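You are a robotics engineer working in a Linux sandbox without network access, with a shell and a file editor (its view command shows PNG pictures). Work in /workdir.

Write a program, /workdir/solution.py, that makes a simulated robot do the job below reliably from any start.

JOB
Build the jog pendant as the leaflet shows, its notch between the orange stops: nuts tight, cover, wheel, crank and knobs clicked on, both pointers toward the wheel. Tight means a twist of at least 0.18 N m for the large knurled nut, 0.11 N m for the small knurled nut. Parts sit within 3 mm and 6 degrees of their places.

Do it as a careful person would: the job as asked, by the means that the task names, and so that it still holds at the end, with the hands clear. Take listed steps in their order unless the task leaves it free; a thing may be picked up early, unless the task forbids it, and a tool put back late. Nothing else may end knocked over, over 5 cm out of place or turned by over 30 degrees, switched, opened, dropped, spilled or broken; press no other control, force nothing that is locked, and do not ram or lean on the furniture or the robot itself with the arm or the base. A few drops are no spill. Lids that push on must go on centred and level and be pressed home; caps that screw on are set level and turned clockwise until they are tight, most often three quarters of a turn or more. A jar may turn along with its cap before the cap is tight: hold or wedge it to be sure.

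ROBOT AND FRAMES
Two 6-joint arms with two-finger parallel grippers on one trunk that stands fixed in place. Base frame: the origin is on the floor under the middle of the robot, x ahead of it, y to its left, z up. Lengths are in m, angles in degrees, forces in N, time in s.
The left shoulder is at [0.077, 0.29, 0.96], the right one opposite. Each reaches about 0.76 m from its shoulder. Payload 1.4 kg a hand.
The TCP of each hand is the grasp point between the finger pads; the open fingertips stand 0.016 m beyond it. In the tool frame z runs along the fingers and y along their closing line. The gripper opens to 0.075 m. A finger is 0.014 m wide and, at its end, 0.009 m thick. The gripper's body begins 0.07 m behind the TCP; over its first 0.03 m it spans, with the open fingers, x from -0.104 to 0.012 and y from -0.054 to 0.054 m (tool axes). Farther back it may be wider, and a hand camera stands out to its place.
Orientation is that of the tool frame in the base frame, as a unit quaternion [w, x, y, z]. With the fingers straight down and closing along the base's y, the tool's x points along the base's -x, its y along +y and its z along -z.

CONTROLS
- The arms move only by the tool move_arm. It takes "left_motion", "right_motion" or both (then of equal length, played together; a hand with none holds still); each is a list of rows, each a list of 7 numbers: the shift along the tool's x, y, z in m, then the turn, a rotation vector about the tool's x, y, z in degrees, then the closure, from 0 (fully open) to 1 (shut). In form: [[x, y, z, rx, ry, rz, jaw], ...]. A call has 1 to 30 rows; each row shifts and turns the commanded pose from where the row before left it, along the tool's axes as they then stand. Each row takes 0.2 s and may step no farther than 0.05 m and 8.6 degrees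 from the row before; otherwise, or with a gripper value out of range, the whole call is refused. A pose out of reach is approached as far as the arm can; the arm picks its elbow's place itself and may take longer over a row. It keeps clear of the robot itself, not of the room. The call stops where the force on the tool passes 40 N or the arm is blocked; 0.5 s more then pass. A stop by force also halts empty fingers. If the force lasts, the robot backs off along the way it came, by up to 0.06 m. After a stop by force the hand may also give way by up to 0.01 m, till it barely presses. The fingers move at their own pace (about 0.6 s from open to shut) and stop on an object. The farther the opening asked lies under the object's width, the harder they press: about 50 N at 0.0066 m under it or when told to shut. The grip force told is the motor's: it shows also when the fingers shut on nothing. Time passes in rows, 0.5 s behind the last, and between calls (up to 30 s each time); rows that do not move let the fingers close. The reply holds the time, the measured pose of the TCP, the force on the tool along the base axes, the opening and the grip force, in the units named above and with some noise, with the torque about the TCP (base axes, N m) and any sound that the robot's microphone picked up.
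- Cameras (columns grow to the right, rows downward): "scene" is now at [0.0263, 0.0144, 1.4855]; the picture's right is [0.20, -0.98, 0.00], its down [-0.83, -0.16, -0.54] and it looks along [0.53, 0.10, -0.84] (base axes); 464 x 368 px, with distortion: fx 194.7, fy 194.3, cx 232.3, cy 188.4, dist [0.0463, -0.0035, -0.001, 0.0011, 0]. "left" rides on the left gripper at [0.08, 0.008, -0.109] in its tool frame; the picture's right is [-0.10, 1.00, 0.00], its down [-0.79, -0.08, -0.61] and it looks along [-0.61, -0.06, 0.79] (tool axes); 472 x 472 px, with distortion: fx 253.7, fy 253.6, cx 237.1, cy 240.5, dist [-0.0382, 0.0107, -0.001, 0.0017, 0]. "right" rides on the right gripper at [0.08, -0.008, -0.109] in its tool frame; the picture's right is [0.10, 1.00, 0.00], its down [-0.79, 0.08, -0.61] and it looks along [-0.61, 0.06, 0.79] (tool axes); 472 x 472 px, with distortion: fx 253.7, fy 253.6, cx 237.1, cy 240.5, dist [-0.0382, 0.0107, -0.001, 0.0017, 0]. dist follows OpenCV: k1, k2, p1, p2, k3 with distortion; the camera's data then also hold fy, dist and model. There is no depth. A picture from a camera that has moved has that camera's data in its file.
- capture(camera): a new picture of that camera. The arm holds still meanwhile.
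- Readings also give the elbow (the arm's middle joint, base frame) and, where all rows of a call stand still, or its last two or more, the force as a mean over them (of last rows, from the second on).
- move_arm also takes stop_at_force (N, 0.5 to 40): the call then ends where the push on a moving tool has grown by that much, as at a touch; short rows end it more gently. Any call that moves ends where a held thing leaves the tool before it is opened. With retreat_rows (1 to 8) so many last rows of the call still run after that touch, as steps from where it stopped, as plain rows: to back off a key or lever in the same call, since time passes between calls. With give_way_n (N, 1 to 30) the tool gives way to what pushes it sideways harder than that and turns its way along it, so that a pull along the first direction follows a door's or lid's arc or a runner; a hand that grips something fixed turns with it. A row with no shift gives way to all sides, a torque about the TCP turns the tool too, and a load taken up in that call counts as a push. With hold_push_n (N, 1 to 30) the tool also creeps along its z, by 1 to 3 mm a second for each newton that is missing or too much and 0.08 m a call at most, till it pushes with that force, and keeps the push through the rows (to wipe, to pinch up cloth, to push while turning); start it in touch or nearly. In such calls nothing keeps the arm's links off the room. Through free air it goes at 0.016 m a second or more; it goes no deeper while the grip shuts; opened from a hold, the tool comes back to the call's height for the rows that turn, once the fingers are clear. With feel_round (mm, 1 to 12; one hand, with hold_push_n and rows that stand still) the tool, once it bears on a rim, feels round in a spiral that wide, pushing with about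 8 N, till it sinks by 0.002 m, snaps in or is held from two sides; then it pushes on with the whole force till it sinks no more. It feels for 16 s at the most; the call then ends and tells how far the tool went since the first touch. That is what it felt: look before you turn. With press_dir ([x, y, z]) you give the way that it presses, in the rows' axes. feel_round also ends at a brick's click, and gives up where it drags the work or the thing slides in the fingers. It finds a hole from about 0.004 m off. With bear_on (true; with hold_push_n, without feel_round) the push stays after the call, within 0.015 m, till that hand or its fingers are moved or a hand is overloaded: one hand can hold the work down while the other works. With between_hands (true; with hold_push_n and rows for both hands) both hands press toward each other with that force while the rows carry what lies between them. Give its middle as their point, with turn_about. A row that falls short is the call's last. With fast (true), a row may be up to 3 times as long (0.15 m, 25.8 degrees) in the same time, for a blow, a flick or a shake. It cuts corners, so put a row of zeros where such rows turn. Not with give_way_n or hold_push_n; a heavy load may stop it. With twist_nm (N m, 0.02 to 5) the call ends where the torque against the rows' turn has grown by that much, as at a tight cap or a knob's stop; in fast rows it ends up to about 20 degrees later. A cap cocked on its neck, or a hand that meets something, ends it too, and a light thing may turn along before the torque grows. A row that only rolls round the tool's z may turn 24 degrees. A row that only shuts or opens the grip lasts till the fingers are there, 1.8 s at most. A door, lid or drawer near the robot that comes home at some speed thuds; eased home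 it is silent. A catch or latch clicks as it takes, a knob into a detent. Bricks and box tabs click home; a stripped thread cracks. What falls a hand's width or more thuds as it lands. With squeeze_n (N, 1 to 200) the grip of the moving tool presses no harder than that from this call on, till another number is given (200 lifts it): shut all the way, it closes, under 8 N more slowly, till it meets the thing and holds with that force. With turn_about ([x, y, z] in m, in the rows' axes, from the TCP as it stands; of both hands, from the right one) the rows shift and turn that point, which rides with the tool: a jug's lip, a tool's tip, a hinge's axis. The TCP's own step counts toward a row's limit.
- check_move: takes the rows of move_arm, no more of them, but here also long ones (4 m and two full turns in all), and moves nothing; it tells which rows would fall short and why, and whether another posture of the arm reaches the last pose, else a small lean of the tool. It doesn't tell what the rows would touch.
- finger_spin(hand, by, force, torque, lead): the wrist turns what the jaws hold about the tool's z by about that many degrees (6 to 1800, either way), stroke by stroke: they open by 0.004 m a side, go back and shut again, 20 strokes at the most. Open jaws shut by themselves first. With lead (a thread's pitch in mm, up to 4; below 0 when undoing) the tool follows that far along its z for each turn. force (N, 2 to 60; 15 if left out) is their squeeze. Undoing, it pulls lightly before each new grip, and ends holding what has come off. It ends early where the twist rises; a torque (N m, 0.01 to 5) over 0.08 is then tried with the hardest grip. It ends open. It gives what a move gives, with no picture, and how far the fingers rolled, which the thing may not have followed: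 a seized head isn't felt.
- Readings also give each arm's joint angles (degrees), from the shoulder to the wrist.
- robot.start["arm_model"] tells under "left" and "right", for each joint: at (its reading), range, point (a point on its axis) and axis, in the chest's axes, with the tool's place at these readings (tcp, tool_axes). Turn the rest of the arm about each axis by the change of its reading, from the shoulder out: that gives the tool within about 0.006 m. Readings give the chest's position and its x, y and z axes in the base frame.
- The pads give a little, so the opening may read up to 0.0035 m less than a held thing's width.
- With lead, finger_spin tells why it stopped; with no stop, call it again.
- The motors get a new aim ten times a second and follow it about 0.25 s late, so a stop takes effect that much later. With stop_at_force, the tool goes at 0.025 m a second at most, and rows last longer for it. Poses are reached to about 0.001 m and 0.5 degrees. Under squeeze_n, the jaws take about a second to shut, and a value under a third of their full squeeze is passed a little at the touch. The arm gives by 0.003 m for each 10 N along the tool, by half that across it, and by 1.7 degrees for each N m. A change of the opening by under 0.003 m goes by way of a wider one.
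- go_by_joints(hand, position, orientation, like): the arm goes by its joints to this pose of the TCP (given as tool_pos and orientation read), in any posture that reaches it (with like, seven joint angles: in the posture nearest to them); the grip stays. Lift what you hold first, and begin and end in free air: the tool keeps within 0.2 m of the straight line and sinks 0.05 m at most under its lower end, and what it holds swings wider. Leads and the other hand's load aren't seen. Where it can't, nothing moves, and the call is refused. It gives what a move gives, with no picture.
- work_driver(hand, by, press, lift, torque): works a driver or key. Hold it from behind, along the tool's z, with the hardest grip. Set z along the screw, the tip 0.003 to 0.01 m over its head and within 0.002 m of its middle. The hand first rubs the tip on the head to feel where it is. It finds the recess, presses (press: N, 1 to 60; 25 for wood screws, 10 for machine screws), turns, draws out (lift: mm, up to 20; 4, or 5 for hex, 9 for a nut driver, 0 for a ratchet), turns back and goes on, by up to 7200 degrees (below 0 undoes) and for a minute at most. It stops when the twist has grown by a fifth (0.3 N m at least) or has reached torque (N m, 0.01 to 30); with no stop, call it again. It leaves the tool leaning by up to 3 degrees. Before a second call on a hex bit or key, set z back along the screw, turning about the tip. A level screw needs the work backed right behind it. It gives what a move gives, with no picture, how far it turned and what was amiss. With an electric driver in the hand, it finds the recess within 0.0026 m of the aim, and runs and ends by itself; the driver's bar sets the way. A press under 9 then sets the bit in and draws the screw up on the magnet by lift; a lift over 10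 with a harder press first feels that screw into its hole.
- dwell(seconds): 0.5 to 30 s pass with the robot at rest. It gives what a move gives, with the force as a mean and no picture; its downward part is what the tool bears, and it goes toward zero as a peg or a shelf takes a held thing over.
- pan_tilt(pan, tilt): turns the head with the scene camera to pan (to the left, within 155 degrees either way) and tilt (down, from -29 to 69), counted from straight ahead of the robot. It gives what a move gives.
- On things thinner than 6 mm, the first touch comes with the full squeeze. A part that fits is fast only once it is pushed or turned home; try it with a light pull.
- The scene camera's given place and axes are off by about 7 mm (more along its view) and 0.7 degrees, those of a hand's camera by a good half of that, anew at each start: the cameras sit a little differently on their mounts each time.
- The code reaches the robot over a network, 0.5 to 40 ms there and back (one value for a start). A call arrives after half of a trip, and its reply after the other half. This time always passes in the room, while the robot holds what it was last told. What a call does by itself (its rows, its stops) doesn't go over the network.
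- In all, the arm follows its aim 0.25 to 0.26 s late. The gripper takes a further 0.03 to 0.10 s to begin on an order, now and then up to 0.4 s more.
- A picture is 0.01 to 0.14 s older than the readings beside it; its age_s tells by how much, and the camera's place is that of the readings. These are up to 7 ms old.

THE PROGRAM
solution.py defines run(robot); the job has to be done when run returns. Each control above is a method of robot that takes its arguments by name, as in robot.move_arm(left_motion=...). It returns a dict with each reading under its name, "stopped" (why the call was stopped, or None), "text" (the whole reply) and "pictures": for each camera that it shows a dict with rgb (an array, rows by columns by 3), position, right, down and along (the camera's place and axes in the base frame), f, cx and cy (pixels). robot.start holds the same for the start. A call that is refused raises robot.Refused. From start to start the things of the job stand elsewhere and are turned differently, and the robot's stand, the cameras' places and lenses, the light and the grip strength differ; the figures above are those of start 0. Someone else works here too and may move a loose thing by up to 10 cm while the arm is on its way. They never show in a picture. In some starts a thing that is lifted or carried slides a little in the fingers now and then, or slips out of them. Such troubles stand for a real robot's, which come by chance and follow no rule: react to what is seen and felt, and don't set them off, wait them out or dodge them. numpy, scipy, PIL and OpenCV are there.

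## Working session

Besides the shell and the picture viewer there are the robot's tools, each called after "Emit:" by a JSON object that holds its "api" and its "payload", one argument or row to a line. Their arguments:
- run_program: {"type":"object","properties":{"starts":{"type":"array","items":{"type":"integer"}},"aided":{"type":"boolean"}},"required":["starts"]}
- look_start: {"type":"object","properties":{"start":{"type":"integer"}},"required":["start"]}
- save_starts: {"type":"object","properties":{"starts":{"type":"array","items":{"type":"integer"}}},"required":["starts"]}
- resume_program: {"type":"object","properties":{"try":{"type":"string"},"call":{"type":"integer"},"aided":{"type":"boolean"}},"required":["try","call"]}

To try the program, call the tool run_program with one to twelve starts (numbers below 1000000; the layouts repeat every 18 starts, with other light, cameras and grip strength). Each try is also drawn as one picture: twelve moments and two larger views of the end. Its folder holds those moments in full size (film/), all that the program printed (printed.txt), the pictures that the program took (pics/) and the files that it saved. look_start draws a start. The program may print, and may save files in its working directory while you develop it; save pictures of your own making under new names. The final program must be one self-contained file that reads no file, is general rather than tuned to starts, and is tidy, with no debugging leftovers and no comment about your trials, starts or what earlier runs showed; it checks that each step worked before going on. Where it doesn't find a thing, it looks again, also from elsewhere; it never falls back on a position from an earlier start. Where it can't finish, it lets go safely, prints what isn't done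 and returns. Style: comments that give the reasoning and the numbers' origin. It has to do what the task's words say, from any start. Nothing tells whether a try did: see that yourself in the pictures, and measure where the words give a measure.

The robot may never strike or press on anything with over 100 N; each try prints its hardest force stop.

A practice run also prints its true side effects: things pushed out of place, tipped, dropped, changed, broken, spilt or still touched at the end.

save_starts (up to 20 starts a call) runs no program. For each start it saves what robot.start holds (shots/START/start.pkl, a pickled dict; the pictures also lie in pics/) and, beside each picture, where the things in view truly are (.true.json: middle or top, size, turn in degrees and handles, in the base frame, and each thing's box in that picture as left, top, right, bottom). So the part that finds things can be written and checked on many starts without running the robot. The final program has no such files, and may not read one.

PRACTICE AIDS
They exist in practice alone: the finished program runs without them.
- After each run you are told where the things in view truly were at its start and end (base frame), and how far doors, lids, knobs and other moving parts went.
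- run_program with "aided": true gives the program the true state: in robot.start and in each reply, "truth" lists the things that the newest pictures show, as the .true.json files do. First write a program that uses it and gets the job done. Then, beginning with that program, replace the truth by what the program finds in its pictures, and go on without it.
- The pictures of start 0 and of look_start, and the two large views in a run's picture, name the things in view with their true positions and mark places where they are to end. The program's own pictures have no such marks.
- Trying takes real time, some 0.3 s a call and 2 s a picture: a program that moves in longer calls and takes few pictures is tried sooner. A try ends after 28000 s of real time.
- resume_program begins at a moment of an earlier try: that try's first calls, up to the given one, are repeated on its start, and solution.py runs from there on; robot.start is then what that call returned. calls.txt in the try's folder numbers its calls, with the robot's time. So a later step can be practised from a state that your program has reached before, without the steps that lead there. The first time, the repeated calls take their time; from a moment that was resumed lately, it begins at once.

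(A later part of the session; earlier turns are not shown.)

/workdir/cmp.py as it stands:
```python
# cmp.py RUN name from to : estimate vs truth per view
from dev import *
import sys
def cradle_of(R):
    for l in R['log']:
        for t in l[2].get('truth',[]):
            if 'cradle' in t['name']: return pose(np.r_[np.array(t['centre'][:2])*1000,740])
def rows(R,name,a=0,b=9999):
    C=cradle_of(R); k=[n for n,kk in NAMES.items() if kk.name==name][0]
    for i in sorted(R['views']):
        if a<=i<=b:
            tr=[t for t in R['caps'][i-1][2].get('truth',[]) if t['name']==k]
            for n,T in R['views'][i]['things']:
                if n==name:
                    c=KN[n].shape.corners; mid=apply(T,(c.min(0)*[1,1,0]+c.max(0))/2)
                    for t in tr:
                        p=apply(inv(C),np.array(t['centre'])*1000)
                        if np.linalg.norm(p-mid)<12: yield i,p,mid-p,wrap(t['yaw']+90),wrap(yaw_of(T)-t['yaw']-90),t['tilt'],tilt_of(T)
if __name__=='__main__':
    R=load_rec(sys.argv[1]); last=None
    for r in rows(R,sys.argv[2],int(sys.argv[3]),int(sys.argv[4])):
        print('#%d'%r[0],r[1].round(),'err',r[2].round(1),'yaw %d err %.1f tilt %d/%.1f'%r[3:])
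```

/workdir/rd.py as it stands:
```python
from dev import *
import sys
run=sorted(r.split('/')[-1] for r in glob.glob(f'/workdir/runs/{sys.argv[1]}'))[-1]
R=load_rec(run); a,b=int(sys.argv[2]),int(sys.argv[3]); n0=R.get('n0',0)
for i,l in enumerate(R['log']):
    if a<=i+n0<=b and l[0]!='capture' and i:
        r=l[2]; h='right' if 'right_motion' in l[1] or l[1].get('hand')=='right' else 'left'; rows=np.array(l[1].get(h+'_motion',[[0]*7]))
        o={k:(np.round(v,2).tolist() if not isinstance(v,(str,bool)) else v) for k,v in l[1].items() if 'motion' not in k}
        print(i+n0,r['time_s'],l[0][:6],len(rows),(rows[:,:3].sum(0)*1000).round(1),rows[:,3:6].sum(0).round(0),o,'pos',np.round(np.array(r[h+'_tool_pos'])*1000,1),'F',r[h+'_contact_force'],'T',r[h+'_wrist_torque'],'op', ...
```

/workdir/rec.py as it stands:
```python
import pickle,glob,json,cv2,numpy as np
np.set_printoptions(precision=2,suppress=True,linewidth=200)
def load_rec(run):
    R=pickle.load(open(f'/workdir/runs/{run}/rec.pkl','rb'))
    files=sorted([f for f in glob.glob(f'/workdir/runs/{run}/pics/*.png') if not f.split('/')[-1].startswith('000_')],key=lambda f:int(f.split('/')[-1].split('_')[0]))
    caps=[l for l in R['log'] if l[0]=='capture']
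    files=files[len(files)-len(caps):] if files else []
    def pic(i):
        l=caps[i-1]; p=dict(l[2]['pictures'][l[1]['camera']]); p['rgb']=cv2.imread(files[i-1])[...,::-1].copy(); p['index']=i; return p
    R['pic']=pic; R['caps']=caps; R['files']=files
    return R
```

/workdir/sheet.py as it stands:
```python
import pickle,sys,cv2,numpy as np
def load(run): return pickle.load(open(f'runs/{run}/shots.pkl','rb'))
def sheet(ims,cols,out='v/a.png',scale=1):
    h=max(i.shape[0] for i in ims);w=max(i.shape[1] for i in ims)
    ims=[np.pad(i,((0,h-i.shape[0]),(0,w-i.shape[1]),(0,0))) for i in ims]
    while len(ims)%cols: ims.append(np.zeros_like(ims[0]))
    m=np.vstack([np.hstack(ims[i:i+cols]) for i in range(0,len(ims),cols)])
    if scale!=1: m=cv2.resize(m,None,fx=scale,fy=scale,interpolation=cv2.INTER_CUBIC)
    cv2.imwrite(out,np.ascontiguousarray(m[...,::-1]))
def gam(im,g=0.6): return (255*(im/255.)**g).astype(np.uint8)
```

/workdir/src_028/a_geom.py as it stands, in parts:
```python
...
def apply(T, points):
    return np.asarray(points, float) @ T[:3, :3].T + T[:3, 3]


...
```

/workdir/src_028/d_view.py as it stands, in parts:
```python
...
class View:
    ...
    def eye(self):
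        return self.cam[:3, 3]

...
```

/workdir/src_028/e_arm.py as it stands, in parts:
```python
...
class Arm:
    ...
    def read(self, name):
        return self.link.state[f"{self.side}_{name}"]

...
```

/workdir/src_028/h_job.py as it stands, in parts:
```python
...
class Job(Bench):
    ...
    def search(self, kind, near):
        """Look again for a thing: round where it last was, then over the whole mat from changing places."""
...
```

View /workdir/v/a.png

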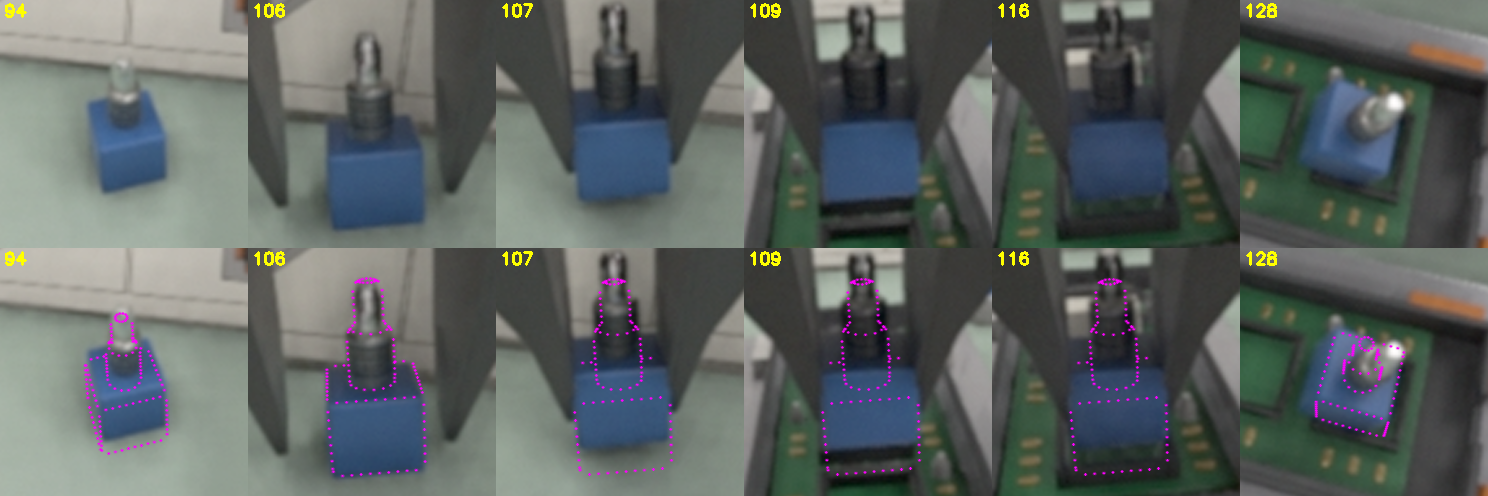

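```bash
cd /workdir; python3 - <<'E'
from dev import *
R=load_rec('028_start2')
for i in range(225,258):
    n,k,r=R['log'][i]
    if n!='move_arm':
        p=r['pictures'][k['camera']]; print(i,'   cam',(np.array(p['position'])*1000).round(1)); continue
    m=np.array(k.get('right_motion',k.get('left_motion')))
    T=np.eye(4); q=r['left_orientation']; T[:3,:3]=Rotation.from_quat([*q[1:],q[0]]).as_matrix(); T[:3,3]=np.array(r['left_tool_pos'])*1000
    print(i,len(m),'cam',apply(T,(80,8,-109)).round(1),(T[:3,:3]@m[:,:3].sum(0)*1000).round(),np.round(r['left_joint angles'],1)[[1,3,4]],r['left_contact_force'],r['time_s'])
E
python3 cmp.py 028_start2 "rotary switch" 94 109
```

```text
225 6 cam [468.7  46.1 863.2] [ 22.   3. -50.] [59.9 54.5 41.1] [-9.0, 4.5, 1.1] 342.1
226 5 cam [468.8  46.8 850.8] [  0.   1. -14.] [61.1 55.2 39.7] [-2.7, 1.1, 0.5] 343.7
227    cam [469.3  48.  851.8]
228 4 cam [471.   49.  840.9] [ -0.   2. -10.] [62.1 55.8 38.3] [-9.8, 2.9, 0.8] 345.2
229    cam [472.   49.7 842.1]
230 4 cam [468.5  53.1 838.4] [-1.  1.  0.] [62.  56.6 38. ] [1.3, -0.2, 0.6] 346.9
231    cam [468.7  52.9 840.4]
232 5 cam [469.   50.9 846. ] [ 1. -1.  2.] [61.8 55.3 39.3] [-0.7, 0.0, 0.5] 348.6
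233    cam [469.7  51.1 846.1]
234 4 cam [468.3  52.3 841.3] [-0. -0. -1.] [62.2 55.9 38.5] [0.4, -0.8, 1.1] 350.9
235    cam [468.3  52.6 841.3]
236 5 cam [470.2  49.8 843.8] [ 0. -1.  2.] [62.1 55.2 39. ] [-1.1, 1.4, 0.1] 353.6
237    cam [469.8  49.6 845.1]
238 4 cam [471.3  49.2 845.6] [-1. -1. -0.] [62.1 54.8 39.4] [2.6, -1.1, 0.3] 355.1
239    cam [470.3  47.9 846.5]
240 4 cam [470.7  48.5 844.9] [-1. -0. -1.] [62.8 53.8 40.2] [3.9, -1.2, -0.4] 356.7
241    cam [470.5  50.8 844.1]
242 7 cam [469.2  47.8 827.3] [  0.  -0. -17.] [64.1 55.2 37.7] [-10.0, 6.0, 1.4] 358.8
243    cam [470.8  48.2 826.9]
244 2 cam [470.7  47.3 825.5] [ 0. -0. -4.] [64.2 55.4 36.9] [7.0, -2.6, 0.1] 359.9
245    cam [470.9  48.  826. ]
246 1 cam [469.3  49.1 817.9] [-1.  0. -2.] [64.3 56.9 35.6] [-0.2, -0.1, 1.1] 361.7
247    cam [468.5  49.3 818.7]
248 3 cam [465.3  49.4 819.6] [ 0. -0.  5.] [64.3 56.9 36. ] [-1.0, 1.1, 0.1] 363.1
249    cam [467.2  49.8 818.1]
250 1 cam [468.6  49.5 824.1] [0. 0. 0.] [64.1 55.9 37. ] [7.1, -2.9, -1.2] 365.1
251    cam [468.7  49.4 823.8]
252 4 cam [467.   50.2 830.1] [ 0. -0. 10.] [63.8 54.9 38.9] [-4.1, 1.7, -0.5] 366.7
253    cam [468.6  49.7 830.3]
254 6 cam [468.5  50.5 894.9] [-1.  0. 58.] [60.3 47.2 50.4] [9.8, -4.8, -0.3] 369.1
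255 13 cam [223.  130.8 891.1] [-223.   81.   -4.] [  8.4 132.2  12.5] [1.8, -0.5, -0.1] 372.2
256 5 cam [225.  129.7 861.1] [  0.  -0. -30.] [ 13.2 135.    4.4] [-2.0, 0.0, 1.9] 373.8
257    cam [224.2 129.4 862.5]
#94 [190. -32.  20.] err [ 0.1 -0.5 -0. ] yaw 22 err 1.2 tilt 0/0.1
#94 [ 51. 281.  20.] err [-0.3  2.8 -1.2] yaw 157 err -89.6 tilt 0/0.3
#95 [190. -32.  20.] err [ 3.6 -0.1  0.3] yaw 22 err 0.9 tilt 0/0.3
#95 [ 51. 281.  20.] err [-0.3  2.8 -1.2] yaw 157 err -89.6 tilt 0/0.3
#96 [190. -32.  20.] err [2.3 0.6 1. ] yaw 22 err 0.4 tilt 0/0.6
#96 [ 51. 281.  20.] err [-0.3  2.8 -1.2] yaw 157 err -89.6 tilt 0/0.3
#97 [190. -32.  20.] err [2.6 3.1 0. ] yaw 22 err 0.7 tilt 0/0.6
#97 [ 51. 281.  20.] err [-0.3  2.8 -1.2] yaw 157 err -89.6 tilt 0/0.3
#98 [190. -32.  20.] err [2.6 1.7 1.7] yaw 22 err 0.6 tilt 0/0.6
#98 [ 51. 281.  20.] err [-0.3  2.8 -1.2] yaw 157 err -89.6 tilt 0/0.3
#99 [190. -32.  20.] err [2.7 1.2 1.6] yaw 22 err 0.8 tilt 0/0.5
#99 [ 51. 281.  20.] err [-0.3  2.8 -1.2] yaw 157 err -89.6 tilt 0/0.3
#100 [190. -32.  20.] err [2.3 1.2 1.5] yaw 22 err 0.7 tilt 0/0.6
#100 [ 51. 281.  20.] err [-0.3  2.8 -1.2] yaw 157 err -89.6 tilt 0/0.3
#101 [190. -32.  20.] err [ 2.  -0.1  1.2] yaw 22 err 0.6 tilt 0/0.5
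#101 [ 51. 281.  20.] err [-0.3  2.8 -1.2] yaw 157 err -89.6 tilt 0/0.3
#102 [190. -32.  20.] err [ 2.  -0.4  1.4] yaw 22 err 0.2 tilt 0/0.5
#102 [ 51. 281.  20.] err [-0.3  2.8 -1.2] yaw 157 err -89.6 tilt 0/0.3
#103 [190. -32.  20.] err [ 2.1 -0.4  1.1] yaw 22 err 0.3 tilt 0/0.5
#103 [ 51. 281.  20.] err [-0.3  2.8 -1.2] yaw 157 err -89.6 tilt 0/0.3
#104 [190. -32.  20.] err [ 1.9 -0.6  0.2] yaw 22 err 0.3 tilt 0/0.4
#104 [ 51. 281.  20.] err [-0.3  2.8 -1.2] yaw 157 err -89.6 tilt 0/0.3
#105 [190. -32.  20.] err [ 1.5 -0.8  1. ] yaw 22 err -0.0 tilt 0/0.5
#105 [ 51. 281.  20.] err [-0.3  2.8 -1.2] yaw 157 err -89.6 tilt 0/0.3
#106 [190. -32.  20.] err [ 1.6 -0.7  1.3] yaw 22 err 0.1 tilt 0/0.5
#106 [ 51. 281.  20.] err [-0.3  2.8 -1.2] yaw 157 err -89.6 tilt 0/0.3
#107 [190. -31.  25.] err [ 1.2 -0.8 -3.9] yaw 23 err -0.5 tilt 1/0.6
#107 [ 51. 281.  20.] err [-0.3  2.8 -1.2] yaw 157 err -89.6 tilt 0/0.3
#108 [189. -31.  31.] err [ 0.8 -0.2 -3.7] yaw 23 err -0.5 tilt 1/1.2
#108 [ 51. 281.  20.] err [-0.3  2.8 -1.2] yaw 157 err -89.6 tilt 0/0.3
#109 [-42.  -1.  66.] err [-0.2 -0.2 -4.8] yaw 0 err 0.3 tilt 1/0.2
#109 [ 51. 281.  20.] err [-0.3  2.8 -1.2] yaw 157 err -89.6 tilt 0/0.3
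```

```bash
cd /workdir; cat > q14.py <<'E'
from dev import *
import re,sys
for d in sorted(glob.glob('/workdir/runs/'+sys.argv[1])):
    run=d.split('/')[-1]
    try: R=load_rec(run)
    except Exception: continue
    L=open(d+'/log.txt').read().split('\n'); name=None; g=None; ng=0
    for l in L:
        m=re.search(r'(errand|relay) (.*?) (left|right)',l)
        if m: name=m.group(2); side=m.group(3)
        if re.search(r's grip ',l): g=int(l.split()[0])-R['n0']; ng+=1
        if ('left the tool' in l and '>>' in l) or 'slipped' in l:
            i=int(l.split()[0])-R['n0']
            while R['log'][i][0]=='capture': i-=1
            a,b=R['log'][g][2],R['log'][i][2]
            print(run,name,'grip#',ng,'call',i,'dt %.1f'%(b['time_s']-a['time_s']),'moved',((np.array(b[side+'_tool_pos'])-a[side+'_tool_pos'])*1000).round(),l[10:70])
E
python3 q14.py '02[0-8]*'; python3 q14.py '01*'
```

```text
Traceback (most recent call last):
  File "/workdir/q14.py", line 16, in <module>
    print(run,name,'grip#',ng,'call',i,'dt %.1f'%(b['time_s']-a['time_s']),'moved',((np.array(b[side+'_tool_pos'])-a[side+'_tool_pos'])*1000).round(),l[10:70])
                                                                                                ^^^^
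NameError: name 'side' is not defined. Did you mean: 'slide'?
Traceback (most recent call last):
  File "/workdir/q14.py", line 7, in <module>
    L=open(d+'/log.txt').read().split('\n'); name=None; g=None; ng=0
      ~~~~^^^^^^^^^^^^^^
FileNotFoundError: [Errno 2] No such file or directory: '/workdir/runs/010_start0/log.txt'
```

```bash
cd /workdir; cat > q14.py <<'E'
from dev import *
import re,sys
for d in sorted(glob.glob('/workdir/runs/'+sys.argv[1])):
    run=d.split('/')[-1]
    try: R=load_rec(run); L=open(d+'/log.txt').read().split('\n')
    except Exception: continue
    name=None; g=None; ng=0; side='left'; n0=R.get('n0',0)
    for l in L:
        m=re.search(r'(errand|relay) (.*?) (left|right)',l)
        if m: name=m.group(2); side=m.group(3)
        if re.search(r's grip ',l): g=int(l.split()[0])-n0; ng+=1
        if g and (('left the tool' in l and '>>' in l) or 'slipped' in l):
            i=int(l.split()[0])-n0
            while R['log'][i][0]=='capture': i-=1
            a,b=R['log'][g][2],R['log'][i][2]
            print(run,name,'grip#',ng,'call',i,'dt %.1f'%(b['time_s']-a['time_s']),'moved',((np.array(b[side+'_tool_pos'])-a[side+'_tool_pos'])*1000).round(),l[10:60])
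E
python3 q14.py '0[12]*'; python3 q12.py '028*' | awk '{print $1}' | uniq -c
```

```text
019_start5 shell grip# 1 call 94 dt 4.0 moved [-6. -0. 49.]    >> move_arm stopped in row 6 (left hand): the h
021_start13 None grip# 1 call 200 dt 234.9 moved [  93. -272. -141.]    >> move_arm stopped in row 7 (left hand): the h
022_start5 encoder grip# 6 call 339 dt 4.2 moved [-4. -3. 64.]    >> move_arm stopped in row 6 (left hand): the h
023_start1 near nut grip# 12 call 814 dt 86.4 moved [-201. -197.  192.]    >> move_arm heard: pop stopped in row 14 (left 
023_start3 near nut grip# 13 call 1187 dt 388.0 moved [-11.  -7.  -3.]    >> move_arm stopped in row 8 (left hand): the h
023_start3 near nut grip# 13 call 1188 dt 389.1 moved [-15.  -6.   1.]    >> move_arm stopped in row 1 (left hand): the h
023_start5 near nut grip# 11 call 663 dt 139.3 moved [-177. -121.  191.]    >> move_arm stopped in row 14 (left hand): the 
023_start5 near nut grip# 11 call 767 dt 305.7 moved [-177. -121.  191.]    >> move_arm stopped in row 14 (left hand): the 
026_start5 near nut grip# 1 call 261 dt 372.5 moved [-178. -120.  196.]    >> move_arm stopped in row 10 (left hand): the 
026_start5 near nut grip# 1 call 267 dt 381.4 moved [-178. -120.  196.]    >> move_arm stopped in row 7 (left hand): the h
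026_start5 large nut grip# 4 call 571 dt 185.8 moved [ 53. 211.  52.]    >> move_arm stopped in row 10 (left hand): the 
026_start5 large nut grip# 4 call 577 dt 193.5 moved [ 32. 221.  56.]    >> move_arm stopped in row 4 (left hand): the h
027_start6 shell grip# 2 call 136 dt 3.8 moved [-11.  -1.  44.]    >> move_arm stopped in row 6 (left hand): the h
028_start0 cover grip# 10 call 560 dt 8.2 moved [  4. 104.  89.]    >> move_arm stopped in row 8 (left hand): the h
028_start10 encoder grip# 7 call 407 dt 4.2 moved [-12.   2.  46.]    >> move_arm stopped in row 6 (left hand): the h
028_start9 near nut grip# 15 call 1205 dt 322.6 moved [-30.  12.  11.]    >> move_arm stopped in row 6 (left hand): the h
      2 start10
      2 start11
     56 start2
      2 start4
      2 start9
```

```bash
cd /workdir; P="errand|relay|TROUBLE|heard|seated|found|gone|landed|shoved|entered" ./ev 028_start9 760 1260 | cut -c1-105 | head -100
```

```text
761 entered near nut 12 [0.5 1.3 -8.7 -0.1 0.5 -0.2] 5.60
764 shoved near nut [0.4 1.1 -8.9 -0.3 0.7 -0.2] 4.00
769 landed near nut 13 [-0.8 -2.1 -18.8 -0.2 0.5 -0.2] 5.40
774 landed near nut 14 [2.3 2.0 -7.9 0.5 -0.2 0.1] 2.40
776 entered near nut 14 [2.2 2.1 -7.6 0.3 0 0.1] 4.10
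778 heard: pop
779 shoved near nut [2.4 3.9 -4.6 0.9 -0.6 0.3] 3.80
800 landed near nut 15 [-2.0 -0.5 -17.4 -0.3 0.6 -0.3] 6.70
805 landed near nut 16 [-1.6 0 -17.0 0 0.5 -0.1] 7.50
810 landed near nut 17 [-1.0 0.4 -17.1 -0.5 0.6 0] 6.30
813 shoved near nut [0 0.9 -16.5 -0.3 0.7 0.2] 4.50
818 landed near nut 18 [0.4 0.9 -16.4 0.1 -0.4 0.1] 6.90
823 landed near nut 19 [0.5 0.5 -16.2 -0.4 -0.2 0.1] 6.90
824 TROUBLE the near nut does not go into its place
848 found | missing small nut board rest
854 found | missing small nut board rest
860 found l nut 0.51 | missing board rest
864 TROUBLE no arm can take the small nut to its place
870 TROUBLE no arm can take the small nut to its place
876 errand near nut left 15.46 yaw 10.62 lean 30 open 28.30
904 TROUBLE the fingers did not get the small nut properly
913 errand near nut left 0.49 yaw -30.57 lean 0 open 36.30
942 TROUBLE the fingers did not get the small nut properly
953 found | missing small nut board rest
957 found | missing small nut board rest
961 found l nut 0.42 | missing board rest
965 errand near nut left 0.34 yaw -58.52 lean 0 open 36.30
999 landed near nut 0 [-2.2 -0.6 -11.4 0.5 8.8 -0.4] 3.80
1001 entered near nut 0 [-2.0 -1.3 -10.5 0.5 8.7 -0.5] 9.10
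1004 shoved near nut [-1.8 0 -10.4 0.5 8.8 -0.4] 8.90
1009 landed near nut 1 [0.2 -0.6 -12.0 -0.1 4.4 0] 4.40
1014 landed near nut 2 [-0.4 -0.5 -12.7 0 2.2 -0.1] 3.70
1017 shoved near nut [0.1 -0.3 -11.9 0 1.9 -0.2] 4.50
1022 landed near nut 3 [1.8 -0.2 -9.9 -0.1 0.5 -0.1] 2.60
1024 entered near nut 3 [1.0 0.8 -8.3 0 0.7 0] 6.20
1027 shoved near nut [0.5 1.4 -7.8 0.7 0.4 -0.2] 7.10
1032 landed near nut 4 [-0.1 1.3 -8.7 0.4 0.5 -0.1] 4.20
1034 entered near nut 4 [0.2 1.8 -7.7 0.4 0.5 0] 7.20
1037 shoved near nut [0.7 1.7 -7.7 1.1 0.2 -0.4] 6.00
1050 landed near nut 5 [-0.9 1.5 -8.3 0.1 0.4 0.2] 3.10
1052 entered near nut 5 [-1.7 1.5 -7.7 0.3 0.5 0.1] 7.60
1055 shoved near nut [-0.9 1.6 -7.6 1.0 0.4 -0.2] 5.70
1060 landed near nut 6 [-2.5 1.6 -9.0 0.2 0.1 0] 2.30
1062 entered near nut 6 [-2.3 1.9 -8.0 0.3 0.1 -0.1] 7.20
1065 shoved near nut [-1.4 1.7 -7.6 1.2 -0.4 -0.2] 7.60
1070 landed near nut 7 [-1.8 -0.2 -13.2 0.2 0.9 0.1] 4.80
1075 landed near nut 8 [0 0.7 -8.9 -0.2 -0.2 0.2] 3.40
1077 entered near nut 8 [-0.4 1.0 -7.8 0 -0.1 0.1] 8.10
1080 shoved near nut [0.2 0.8 -7.6 0.9 -0.7 -0.4] 7.50
1085 landed near nut 9 [0.7 -0.1 -8.8 0 -0.2 -0.1] 3.40
1087 entered near nut 9 [0.8 1.0 -7.7 0.1 -0.2 -0.1] 7.40
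1090 shoved near nut [1.9 0.9 -7.7 0.7 -1.0 -0.5] 7.70
1099 landed near nut 10 [-2.1 1.8 -9.6 0.2 0.7 0.1] 1.90
1101 entered near nut 10 [-2.9 2.1 -8.3 0.2 0.8 0.1] 6.50
1104 shoved near nut [-1.9 1.6 -8.3 0.8 0.7 -0.1] 5.80
1109 landed near nut 11 [-2.5 0.9 -9.5 0.3 0.2 0] 3.30
1111 entered near nut 11 [-2.8 2.1 -8.2 0.4 0.3 -0.1] 8.80
1114 shoved near nut [-1.5 2.5 -8.3 1.4 -0.4 -0.3] 6.80
1119 landed near nut 12 [1.6 0.5 -9.0 0.3 0.3 0] 2.60
1121 entered near nut 12 [1.4 1.0 -7.9 0.4 0.3 0] 7.00
1124 shoved near nut [2.6 0.8 -7.7 1.3 -0.1 -0.3] 7.30
1129 landed near nut 13 [-1.3 1.4 -8.9 0 0.3 0.1] 2.90
1131 entered near nut 13 [-1.8 1.7 -7.9 0.3 0.4 0] 10.60
1134 shoved near nut [-0.7 1.4 -8.0 1.1 -0.1 -0.1] 7.00
1139 landed near nut 14 [0.7 0.5 -8.5 -0.1 0.1 0.1] 2.70
1141 entered near nut 14 [0.3 0.7 -7.5 0.1 0.1 0.1] 8.70
1144 shoved near nut [1.7 1.1 -7.7 0.9 0 -0.1] 6.50
1155 landed near nut 15 [0 0.5 -8.7 0.2 0.5 0] 3.80
1157 entered near nut 15 [0.1 0.5 -7.7 0.2 0.5 0] 8.20
1160 shoved near nut [1.4 0.6 -7.7 1.3 0 -0.3] 8.40
1165 landed near nut 16 [-1.9 1.0 -8.5 0.2 0.3 -0.1] 5.40
1167 entered near nut 16 [-1.9 1.4 -8.0 0.3 0.4 -0.1] 8.00
1170 shoved near nut [-0.7 0.9 -7.5 1.1 0.6 -0.3] 8.10
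1175 landed near nut 17 [0.7 0.3 -8.3 0.1 0.3 -0.1] 5.50
1177 entered near nut 17 [0.8 1.0 -7.9 0.4 0.5 -0.1] 8.50
1180 shoved near nut [2.9 1.5 -7.5 1.1 -0.8 -0.5] 7.90
1185 landed near nut 18 [-2.3 1.6 -8.6 -0.1 0 -0.1] 2.10
1187 entered near nut 18 [-3.5 2.1 -8.2 0.1 0.3 -0.1] 6.60
1190 shoved near nut [-2.1 2.2 -8.0 0.6 0 -0.2] 6.70
1195 landed near nut 19 [0.6 0 -8.2 0.2 0.2 -0.1] 4.70
1197 entered near nut 19 [0.9 0.5 -7.3 0.4 0.1 -0.2] 9.50
1200 shoved near nut [2.5 1.2 -7.2 1.2 -0.5 -0.4] 8.70
1201 TROUBLE the near nut does not go into its place
1205 TROUBLE the left arm was stopped: stopped in row 6 (left hand): the held thing left the tool
1211 found | missing small nut board rest
1217 found | missing small nut board rest
1224 found l nut 0.54 | missing board rest
1228 errand near nut left 7.77 yaw -73.25 lean 10 open 36.30
1250 TROUBLE the fingers are not round the small nut
```

```bash
cd /workdir; P="errand|relay|TROUBLE|heard|seated|found|gone|landed|shoved|entered|hold|grip" ./ev 028_start9 620 764 | cut -c1-105 | head -70; python3 cmp.py 028_start9 "small nut" 240 300 | grep -v "\[ *[0-9-]*\. *[0-9-]*\. *4\.\]" | cut -c1-80 | head -50
```

```text
630 grip 21.40 22.30
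631 hold 0.57 0 [-0.1 0 -0.1 -0.5 0.2 0.1] open 21.40 #252
633 hold 0.58 0 [0.1 0.1 0.1 -0.1 -0.1 0] open 21.40 #253
637 hold 0.60 0.19 [4.5 -0.1 -0.8 0 3.5 0] open 21.30 #254
639 hold 0.56 0.55 [0.1 0 0.1 0.1 0.9 0] open 21.30 #255
641 hold 0.57 0.56 [0.1 0 0.1 0.1 0.7 0] open 21.30 #256
643 hold 0.57 0.57 [0.1 0 0.1 0.1 0.7 0] open 21.30 #257
645 hold 0.56 0.55 [0.1 -0.1 0.1 0.1 1.1 0] open 21.30 #258
647 hold 0.58 0.58 [0.1 -0.1 0.1 0.1 1.0 0] open 21.30 #259
649 hold 0.56 0.56 [0.1 -0.1 0.1 0.1 1.0 0] open 21.30 #260
651 hold 0.58 0.58 [0.1 0 0.1 0 0.9 0] open 21.30 #261
654 hold 0.58 0.58 [0.1 -0.1 0.1 0 1.2 0] open 21.30 #262
654 landed near nut 0 [-0.2 -1.0 -19.2 -0.8 0.3 0] 6.30
659 hold 0.58 0.57 [0.1 0 0.1 0 0.9 0] open 21.30 #263
659 landed near nut 1 [-0.6 -1.1 -19.3 -0.8 0.3 0] 5.20
664 hold 0.57 0.57 [0.1 -0.1 0.1 0 1.0 0] open 21.30 #264
664 landed near nut 2 [-0.9 -1.5 -19.2 -0.2 -0.1 0] 6.60
667 hold 0.57 0.57 [0.1 0 0.1 0.1 0.9 0] open 21.30 #265
667 shoved near nut [-1.0 -1.6 -19.2 -0.4 0.2 0.1] 4.20
672 hold 0.56 0.56 [0.1 0 0.1 0 1.1 0] open 21.30 #266
672 landed near nut 3 [-0.6 -1.0 -19.1 -0.1 -0.1 0.1] 6.80
677 hold 0.60 0.60 [0.1 -0.1 0.1 0 0.9 0] open 21.30 #267
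677 landed near nut 4 [2.4 3.7 -4.4 0.7 -0.8 0.1] 1.10
679 hold 0.61 0.60 [0.1 -0.1 0.1 0 1.0 0] open 21.30 #268
679 entered near nut 4 [2.4 3.8 -4.4 0.6 -0.7 0.1] 4.90
682 hold 0.62 0.61 [0 -0.1 0 0 0.7 0] open 21.30 #269
682 shoved near nut [2.3 3.8 -4.3 0.7 -0.8 0.2] 4.70
684 hold 0.57 0.56 [0.1 0 0.1 0.1 0.9 0] open 21.30 #270
686 hold 0.59 0.59 [0.1 -0.1 0.1 0.2 0.8 -0.1] open 21.30 #271
688 hold 0.57 0.57 [0.1 0 0.1 0.1 0.9 0] open 21.30 #272
690 hold 0.57 0.57 [0.1 0 0.1 0.1 1.0 0] open 21.30 #273
692 hold 0.57 0.58 [0.1 0 0.1 0.1 0.3 0] open 21.30 #274
694 hold 0.57 0.57 [0.1 0 0.1 0.1 1.0 0] open 21.30 #275
697 hold 0.57 0.57 [0.1 0 0.1 0.1 1.0 0] open 21.30 #276
697 landed near nut 5 [-0.6 -1.4 -18.9 -0.8 0.8 0.1] 6.40
700 hold 0.58 0.57 [0.1 0 0.1 0.1 0.8 0] open 21.30 #277
700 shoved near nut [-0.8 -1.5 -18.8 -1.2 1.1 -0.1] 4.70
705 hold 0.58 0.56 [0.1 0 0.1 0.1 0.9 0] open 21.30 #278
705 landed near nut 6 [-1.1 -2.5 -18.8 -0.4 0.3 -0.1] 5.10
710 hold 0.58 0.57 [0.1 0 0.1 0 1.3 0] open 21.30 #279
710 landed near nut 7 [-0.3 -0.8 -18.8 -1.0 0.7 -0.1] 6.60
715 hold 0.59 0.58 [0.1 -0.1 0 0 0.8 0] open 21.30 #280
715 landed near nut 8 [0.4 1.1 -8.8 0.5 -0.4 -0.1] 2.10
717 hold 0.59 0.59 [0.1 -0.1 0.1 0 0.9 0] open 21.30 #281
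717 entered near nut 8 [0.4 1.1 -8.7 0.3 -0.2 0] 5.50
720 hold 0.59 0.59 [0.1 -0.1 0.1 0 1.0 0] open 21.30 #282
720 shoved near nut [0.4 1.0 -8.7 0.3 -0.3 0] 5.00
725 hold 0.59 0.60 [0 0 0 0 0.4 0] open 21.30 #283
725 landed near nut 9 [0.4 2.3 -8.4 0.3 -0.3 0.1] 2.10
727 hold 0.60 0.60 [0 0 0 0.0 0.3 0] open 21.30 #284
727 entered near nut 9 [0.7 2.4 -8.2 0 -0.2 0] 5.40
730 hold 0.61 0.61 [0.1 -0.1 0.1 0 0.8 0] open 21.30 #285
730 shoved near nut [1.4 2.7 -7.4 0.2 -0.4 0.1] 5.10
732 hold 0.61 0.60 [0.1 0 0.1 0.1 1.4 0] open 21.30 #286
734 hold 0.59 0.58 [0.1 0 0.1 0.1 1.0 0] open 21.30 #287
736 hold 0.57 0.56 [0.1 0 0.1 0.1 1.0 0] open 21.30 #288
738 hold 0.56 0.55 [0.1 0 0.1 0.1 1.4 0] open 21.30 #289
741 hold 0.59 0.59 [0.1 0 0.1 0 1.2 0] open 21.30 #290
741 landed near nut 10 [0.3 1.3 -8.9 -0.1 0.1 0.1] 2.40
743 hold 0.60 0.59 [0.1 -0.1 0.1 0 1.3 0] open 21.30 #291
743 entered near nut 10 [0.3 1.3 -8.9 -0.2 0.2 0.1] 4.50
746 hold 0.59 0.59 [0.1 -0.1 0.1 -0.1 1.3 0] open 21.30 #292
746 shoved near nut [0.2 1.3 -8.9 -0.1 0.1 0.1] 6.20
751 hold 0.58 0.57 [0.1 0 0.1 0.1 1.5 0] open 21.30 #293
751 landed near nut 11 [-3.3 -4.0 -19.0 -0.7 0.5 0.1] 5.70
754 hold 0.58 0.57 [0.1 0 0.1 0.1 2.1 -0.1] open 21.30 #294
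754 shoved near nut [-3.4 -4.3 -18.9 -0.8 1.0 0.1] 2.10
759 hold 0.61 0.60 [0.1 -0.1 0.1 0 2.0 0] open 21.30 #295
759 landed near nut 12 [0.6 1.5 -8.8 0.1 0.4 -0.2] 1.80
761 hold 0.62 0.60 [0.1 -0.1 0.1 0 2.3 0] open 21.30 #296
#253 [ 113. -270.    9.] err [ 2.3 -0.  -2.4] yaw 13 err -13.0 tilt 1/1.2
#254 [-44.  -5.  68.] err [0.4 0.7 5.6] yaw 42 err -12.4 tilt 3/1.3
#255 [-41.   4.  67.] err [-2.  -3.4  5.1] yaw 42 err -12.2 tilt 2/0.6
#256 [-41.   5.  67.] err [-2.2 -3.3  5.1] yaw 42 err -12.1 tilt 2/0.4
#257 [-42.   5.  67.] err [-1.5 -3.2  4.8] yaw 42 err -12.2 tilt 2/0.5
#258 [-42.   6.  67.] err [-2.2 -3.8  4.7] yaw 42 err -11.8 tilt 2/0.4
#259 [-42.   7.  68.] err [-2.4 -3.8  4.5] yaw 42 err -11.8 tilt 2/0.5
#260 [-42.   6.  67.] err [-2.2 -3.4  4.8] yaw 42 err -11.8 tilt 2/0.5
#261 [-42.   4.  67.] err [-2.3 -3.1  4.7] yaw 42 err -12.1 tilt 2/0.3
#262 [-42.   5.  67.] err [-1.7 -3.4  4.5] yaw 42 err -12.1 tilt 2/0.9
#263 [-41.   5.  67.] err [-2.3 -3.3  4.6] yaw 42 err -12.0 tilt 2/0.8
#264 [-41.   6.  67.] err [-1.9 -3.9  4.5] yaw 42 err -12.0 tilt 2/0.2
#265 [-41.   6.  67.] err [-1.8 -3.8  4.5] yaw 42 err -12.1 tilt 2/0.5
#266 [-41.   5.  67.] err [-2.1 -3.3  4.4] yaw 42 err -12.0 tilt 1/0.1
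#267 [-44.   0.  52.] err [-1.9 -3.   4.7] yaw 42 err -12.1 tilt 0/1.1
#268 [-44.   0.  52.] err [-1.8 -3.1  4.7] yaw 42 err -12.1 tilt 0/0.9
#269 [-44.   0.  52.] err [-1.6 -3.   4.6] yaw 42 err -12.1 tilt 0/1.1
#270 [-43.   2.  72.] err [-1.3 -3.1  4.7] yaw 42 err -12.0 tilt 0/1.4
#271 [-40.   4.  67.] err [-2.2 -3.6  5. ] yaw 42 err -12.1 tilt 1/0.3
#272 [-40.   5.  67.] err [-2.3 -3.7  4.8] yaw 42 err -12.0 tilt 2/0.6
#273 [-41.   5.  67.] err [-1.4 -3.7  4.7] yaw 42 err -12.0 tilt 2/0.9
#274 [-43.   2.  65.] err [-1.8 -3.1  4.4] yaw 42 err -12.0 tilt 1/0.2
#275 [-41.   5.  68.] err [-2.3 -3.8  4.2] yaw 42 err -12.0 tilt 2/0.4
#276 [-41.   5.  67.] err [-2.2 -3.4  4.2] yaw 42 err -12.0 tilt 2/1.1
#277 [-41.   6.  67.] err [-1.9 -4.2  4.2] yaw 42 err -11.9 tilt 2/1.6
#278 [-40.   7.  67.] err [-2.5 -4.1  4.2] yaw 42 err -11.9 tilt 1/0.5
#279 [-41.   5.  67.] err [-2.3 -3.7  4.1] yaw 42 err -11.9 tilt 2/1.2
#280 [-42.   3.  57.] err [-1.9 -3.6  4.2] yaw 42 err -11.9 tilt 0/0.7
#281 [-42.   3.  57.] err [-1.8 -3.5  4. ] yaw 42 err -12.0 tilt 0/0.4
#282 [-42.   3.  57.] err [-1.7 -3.4  4. ] yaw 42 err -12.0 tilt 0/0.4
#283 [-42.   2.  56.] err [-1.7 -3.7  4.7] yaw 42 err -12.0 tilt 0/0.4
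#284 [-42.   2.  56.] err [-1.9 -3.8  4.5] yaw 42 err -12.0 tilt 1/0.2
#285 [-43.   2.  55.] err [-1.6 -4.1  4.7] yaw 42 err -12.0 tilt 0/0.5
#286 [-43.   1.  64.] err [-1.6 -3.3  4. ] yaw 42 err -12.0 tilt 1/1.1
#287 [-41.   2.  64.] err [-1.8 -3.3  4.5] yaw 42 err -12.0 tilt 0/0.6
#288 [-39.   4.  68.] err [-2.2 -3.1  4.3] yaw 42 err -12.0 tilt 1/0.3
#289 [-41.   3.  66.] err [-2.  -3.1  4.4] yaw 42 err -12.0 tilt 1/0.1
#290 [-41.   3.  57.] err [-2.5 -3.7  4.3] yaw 42 err -12.0 tilt 1/0.2
#291 [-41.   3.  57.] err [-2.5 -3.6  4.2] yaw 42 err -12.0 tilt 1/0.3
#292 [-41.   3.  57.] err [-2.5 -3.6  4.2] yaw 42 err -12.0 tilt 1/0.1
#293 [-38.   8.  67.] err [-2.  -3.4  4.4] yaw 42 err -12.0 tilt 1/0.8
#294 [-38.   8.  67.] err [-1.9 -3.   4.2] yaw 42 err -12.0 tilt 1/1.3
#295 [-42.   3.  57.] err [-1.8 -3.8  4.2] yaw 42 err -11.7 tilt 1/0.5
#296 [-42.   3.  57.] err [-1.7 -3.6  4.1] yaw 42 err -11.7 tilt 1/0.5
#297 [-42.   3.  57.] err [-1.6 -3.4  4.2] yaw 42 err -11.7 tilt 1/0.8
#298 [-40.   6.  67.] err [-2.4 -3.2  4.2] yaw 42 err -11.7 tilt 1/0.5
#299 [-44.   2.  56.] err [-1.5 -3.3  4.2] yaw 42 err -12.0 tilt 2/0.6
#300 [-43.   2.  55.] err [-2.3 -3.3  4.9] yaw 42 err -12.0 tilt 1/0.3
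```

```bash
cd /workdir; P="errand|relay|TROUBLE|heard|seated|gone|DONE" ./ev 028_start10 0 1500 | grep -v DONE | cut -c1-105 | head -60
```

```text
57 TROUBLE the right arm was stopped: out of reach
99 errand shell left 0.03 yaw 7.33 lean 0 open 71.70
137 seated back shell 0.60 [-0.2 0.2 0.1 1.2 -0.2 0.1] [-0.2 0.2 14.4]  #54
141 relay circuit board left 2.45 [35.0 310.0 0] -45.00
179 errand board left 0.27 yaw -45.26 lean 0 open 37.80
221 seated circuit board 0.61 [-0.2 0 -0.3 0.2 -0.1 -0.3] [5.9 -0.1 21.3]  #88
225 errand near switch left 4.12 yaw -6.34 lean 30 open 33.80
281 seated rotary switch 0.52 [-0.1 -0.4 1.0 0 0.2 0.1] [-43.2 -0.4 24.2]  #111
286 relay rotary switch left 11.83 [20.0 310.0 0] 60.00
292 TROUBLE the rotary switch is no longer where it was
301 relay rotary switch left 12.81 [35.0 310.0 0] 60.00
334 errand far switch left 0.13 yaw -27.77 lean 0 open 33.80
373 seated rotary switch 0.48 [-0.1 -0.6 0.9 -1.3 -0.2 0.5] [-9.3 -0.8 24.1]  #144
378 errand encoder left 1.85 yaw -15.03 lean 20 open 49
407 TROUBLE the left arm was stopped: stopped in row 6 (left hand): the held thing left the tool
411 TROUBLE the left arm was stopped: stopped in row 5 (left hand): the arm was blocked
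449 errand encoder left 1.91 yaw -29.98 lean 20 open 49
499 seated encoder 0.53 [0.2 -0.7 0.6 0 0.4 0] [47.0 -1.3 23.8]  #191
503 errand gland left 0.84 yaw 43.73 lean 20 open 32.80
667 TROUBLE the gland does not go into its place
684 errand gland left 0.41 yaw 0.50 lean 10 open 32.80
720 TROUBLE the left arm was stopped: stopped in row 6 (left hand): the force on the tool passed its limi
736 errand gland left 0.85 yaw 1.40 lean 10 open 32.80
809 seated cable gland 0.55 [0.2 0 -0.5 1.9 -3.0 0.3] [-84.8 0.4 18.6]  #290
819 relay scale ring left 4.59 [-70.0 100.0 0] -30.00
849 errand cover left 0.08 yaw -4.24 lean 0 open 71.80
884 heard: snap
892 seated front cover 0.52 [0.8 -0.4 0.8 -0.3 0 -0.3] [0.5 -1.2 33.2]  #323
896 errand ring left 0.22 yaw 29.40 lean 0 open 68.80
1106 seated scale ring 0.62 [0.1 0.3 1.0 0.2 -0.2 0] [45.7 -0.3 46.3]  #400
1113 errand near nut left 5.94 yaw -75.13 lean 35 open 36.30
1160 heard: pop
1170 heard: snap
1193 TROUBLE the left arm cannot reach [-60. 3. 90.]
1203 gone crank [8.3 -281.2 16.0]
1214 relay small nut right 6.86 [-70.0 -155.0 0] 30.00
1244 errand near nut left 0.45 yaw -90.09 lean 0 open 36.30
1360 heard: pop
1486 TROUBLE the near nut does not go into its place
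```

```bash
cd /workdir; P="heard|landed|shoved|entered" ./ev 028_start10 1113 1193 | cut -c1-105; python3 rd.py 028_start10 1152 1161 | cut -c1-150; P="heard|landed|shoved|entered" ./ev 028_start10 1340 1362 | cut -c1-105; python3 rd.py 028_start10 1355 1361| cut -c1-150;  python3 rd.py 028_start9 775 779| cut -c1-150; python3 cmp.py 028_start10 "small nut" 408 430 | grep -v " 4\.\] err" | cut -c1-80; python3 cmp.py 028_start10 "front cover" 400 430 | cut -c1-80 | sed -n '1~3p'
```

```text
1157 landed near nut 0 [-0.6 1.0 -5.6 0.4 0.2 -0.1] 5.80
1159 entered near nut 0 [-1.0 1.2 -5.3 0.5 0.8 -0.1] 13.40
1160 heard: pop
1162 shoved near nut [-9.9 4.3 -6.5 0.9 2.6 0.1] 5.60
1167 landed near nut 1 [-0.5 0.5 -4.6 0.9 0.3 0] 1.20
1169 entered near nut 1 [-2.0 0.8 -1.9 0.9 0.3 0.1] 9.50
1170 heard: snap
1172 shoved near nut [-1.5 0.9 -1.7 0.4 0.9 0.3] 7.00
1177 landed near nut 2 [-4.1 1.7 -5.3 -2.2 -7.3 0.1] 1.00
1179 entered near nut 2 [-5.1 0 -1.2 -3.5 -12.0 0.2] 9.20
1182 shoved near nut [-5.2 0.3 -1.2 -4.0 -11.5 0] 7.60
1187 landed near nut 3 [-1.8 -0.3 -5.3 -3.7 -12.4 0.2] 2.30
1189 entered near nut 3 [-3.6 -1.0 -2.4 -3.6 -11.5 -0.1] 11.10
1192 shoved near nut [-4.0 -0.9 -2.1 -3.9 -10.9 -0.3] 8.10
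1153 1638.7 move_a 4 [-0.2 -0.5 -0.1] [ 0. -0.  0.] {} pos [398.1 187.3 809.2] F [0.5, -0.1, 0.5] T [-0.01, 0.03, -0.02] op 0.0211 
1155 1641.8 move_a 7 [3.9 0.3 5.8] [ 0. -0. -0.] {} pos [398.7 187.2 802.4] F [-3.2, 2.2, 1.6] T [-0.01, -0.05, -0.06] op 0.0211 
1156 1642.9 move_a 3 [4.1 0.3 6.1] [ 0. -0. -0.] {} pos [400.  186.8 797.1] F [-0.6, 0.6, 5.8] T [0.07, 0.02, -0.03] op 0.0211 
1158 1644.7 move_a 4 [5.5 0.4 8.2] [ 0. -0. -0.] {} pos [401.2 186.1 798.9] F [-7.1, 1.8, 13.4] T [0.0, -0.03, 0.07] op 0.0212 
1160 1646.9 move_a 6 [10.4  5.3  9.4] [ 0.  0. -0.] {} pos [409.7 186.9 796.1] F [-12.4, 2.5, 19.2] T [-0.08, -0.2, 0.07] op 0.0212 
1161 1648.8 move_a 7 [-10.4  -5.3  -9.4] [-0. -0.  0.] {} pos [408.8 184.4 796.2] F [-4.1, 1.7, 5.6] T [-0.1, -0.22, 0.0] op 0.0212 
1342 shoved near nut [-0.7 1.8 -6.7 0.6 -0.2 0.1] 8.20
1347 landed near nut 7 [0.7 1.1 -6.7 0.5 0 0] 3.90
1349 entered near nut 7 [0.7 1.1 -6.6 0.6 0 -0.1] 7.90
1352 shoved near nut [0.7 1.1 -6.7 1.1 0.6 -0.1] 6.00
1357 landed near nut 8 [-1.6 -1.0 -6.6 -0.1 -0.3 -0.1] 5.40
1359 entered near nut 8 [-1.7 -0.9 -6.5 0.2 -0.1 -0.1] 10.20
1360 heard: pop
1362 shoved near nut [-1.7 -0.9 -6.6 0.3 0.4 0] 9.30
1355 1953.3 move_a 7 [-0.3 -0.3  6.9] [0. 0. 0.] {} pos [413.  184.6 820.2] F [1.0, -0.3, -1.3] T [-0.01, -0.02, -0.05] op 0.0218 
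1356 1955.5 move_a 3 [-0.4 -0.4  7.4] [0. 0. 0.] {} pos [412.8 186.1 812.5] F [4.9, -1.6, 5.4] T [-0.01, -0.01, 0.03] op 0.0218 
1358 1957.2 move_a 4 [-0.5 -0.5  9.9] [0. 0. 0.] {} pos [412.7 186.4 812.3] F [5.8, -0.7, 10.2] T [-0.03, -0.04, 0.0] op 0.0218 
1360 1959.2 move_a 6 [ 2.3 -5.5 13.8] [-0. -0. -0.] {} pos [411.3 184.6 811.3] F [2.0, 2.1, 16.2] T [-0.11, -0.03, 0.04] op 0.0218 
1361 1961.2 move_a 7 [ -2.3   5.5 -13.8] [0. 0. 0.] {} pos [413.3 186.2 811.6] F [-3.7, 1.7, 9.3] T [-0.05, -0.05, 0.02] op 0.0218 
775 1069.9 move_a 4 [2.8 0.5 9.6] [-0. -0.  0.] {} pos [351.3 149.6 821.7] F [-0.1, -0.5, 4.1] T [0.02, 0.07, -0.03] op 0.0213 
777 1072.0 move_a 6 [-1.3 -1.6 15.1] [ 0.  0. -0.] {} pos [352.2 148.9 821.1] F [-3.6, -3.8, 7.2] T [-0.01, 0.09, -0.01] op 0.0213 
778 1074.0 move_a 7 [  1.3   1.6 -15.1] [-0. -0.  0.] {} pos [350.3 148.6 817.5] F [1.3, 3.3, 3.8] T [-0.18, 0.07, -0.01] op 0.0213 
#414 [  -3. -334.   15.] err [-1.1 -5.3  3.4] yaw 16 err -16.1 tilt 3/0.8
#415 [-47.   2.  73.] err [-0.8  0.6  2. ] yaw 75 err -15.3 tilt 2/0.3
#416 [-42.   0.  72.] err [-2.5  1.3  1.5] yaw 75 err -14.8 tilt 1/0.3
#417 [-42.   1.  68.] err [-2.7  0.8  1.3] yaw 75 err -14.6 tilt 1/0.1
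#418 [-42.   0.  69.] err [-3.3  0.6  1. ] yaw 75 err -14.7 tilt 1/0.3
#419 [-41.  -2.  57.] err [-2.8  1.5  1. ] yaw 75 err -14.7 tilt 2/0.5
#420 [-41.  -2.  57.] err [-2.3  1.2  0.7] yaw 75 err -14.7 tilt 0/1.0
#421 [-33.  -3.  57.] err [-1.5 -0.8  1.9] yaw 76 err -15.9 tilt 17/2.7
#422 [-42.  -1.  57.] err [-1.4  0.9  0. ] yaw 76 err -15.7 tilt 19/1.0
#423 [-41.  -2.  54.] err [-1.   1.4  0.3] yaw 76 err -15.7 tilt 19/0.9
#424 [-41.  -2.  53.] err [-1.6  1.2  1.1] yaw 76 err -15.8 tilt 18/1.0
#425 [-42.  -1.  56.] err [-2.   0.9  1.8] yaw 76 err -15.6 tilt 19/0.3
#426 [-41.  -1.  53.] err [ 2.6 -1.1  1.4] yaw 76 err -15.5 tilt 19/7.0
#427 [-41.  -2.  53.] err [2.9 1.4 0.5] yaw 76 err -15.2 tilt 19/12.2
#428 [-43.  -2.  57.] err [3.6 0.5 0.4] yaw 76 err -15.5 tilt 15/9.0
#429 [-41.  -2.  54.] err [1.2 2.7 0.7] yaw 76 err -15.1 tilt 14/12.0
#430 [-41.  -2.  54.] err [1.6 2.5 0.4] yaw 76 err -15.0 tilt 14/11.6
#400 [ 0.  0. 39.] err [-0.4  0.2 -0.2] yaw 0 err -0.3 tilt 0/0.1
#403 [ 0.  0. 39.] err [-0.4  0.2 -0.2] yaw 0 err -0.3 tilt 0/0.1
#406 [ 0.  0. 39.] err [-0.4  0.2 -0.2] yaw 0 err -0.3 tilt 0/0.1
#409 [ 0.  0. 39.] err [-0.4  0.2 -0.2] yaw 0 err -0.3 tilt 0/0.1
#412 [ 0.  0. 39.] err [-0.4  0.2 -0.2] yaw 0 err -0.3 tilt 0/0.1
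#415 [ 0.  0. 39.] err [-0.4  0.2 -0.2] yaw 0 err -0.3 tilt 0/0.1
#418 [ 0.  0. 39.] err [-0.4  0.4 -0.2] yaw 0 err -0.1 tilt 0/0.1
#421 [ 6. -1. 43.] err [-5.9  1.4 -4.2] yaw 0 err -0.1 tilt 2/0.1
#424 [ 1.  0. 39.] err [-0.7  0.3 -0.2] yaw 1 err -0.9 tilt 0/0.1
#427 [ 1.  0. 39.] err [-0.8  0.2 -0.2] yaw 1 err -0.7 tilt 0/0.1
#430 [ 1.  0. 39.] err [-0.9  0.2 -0.2] yaw 1 err -0.7 tilt 0/0.1
```

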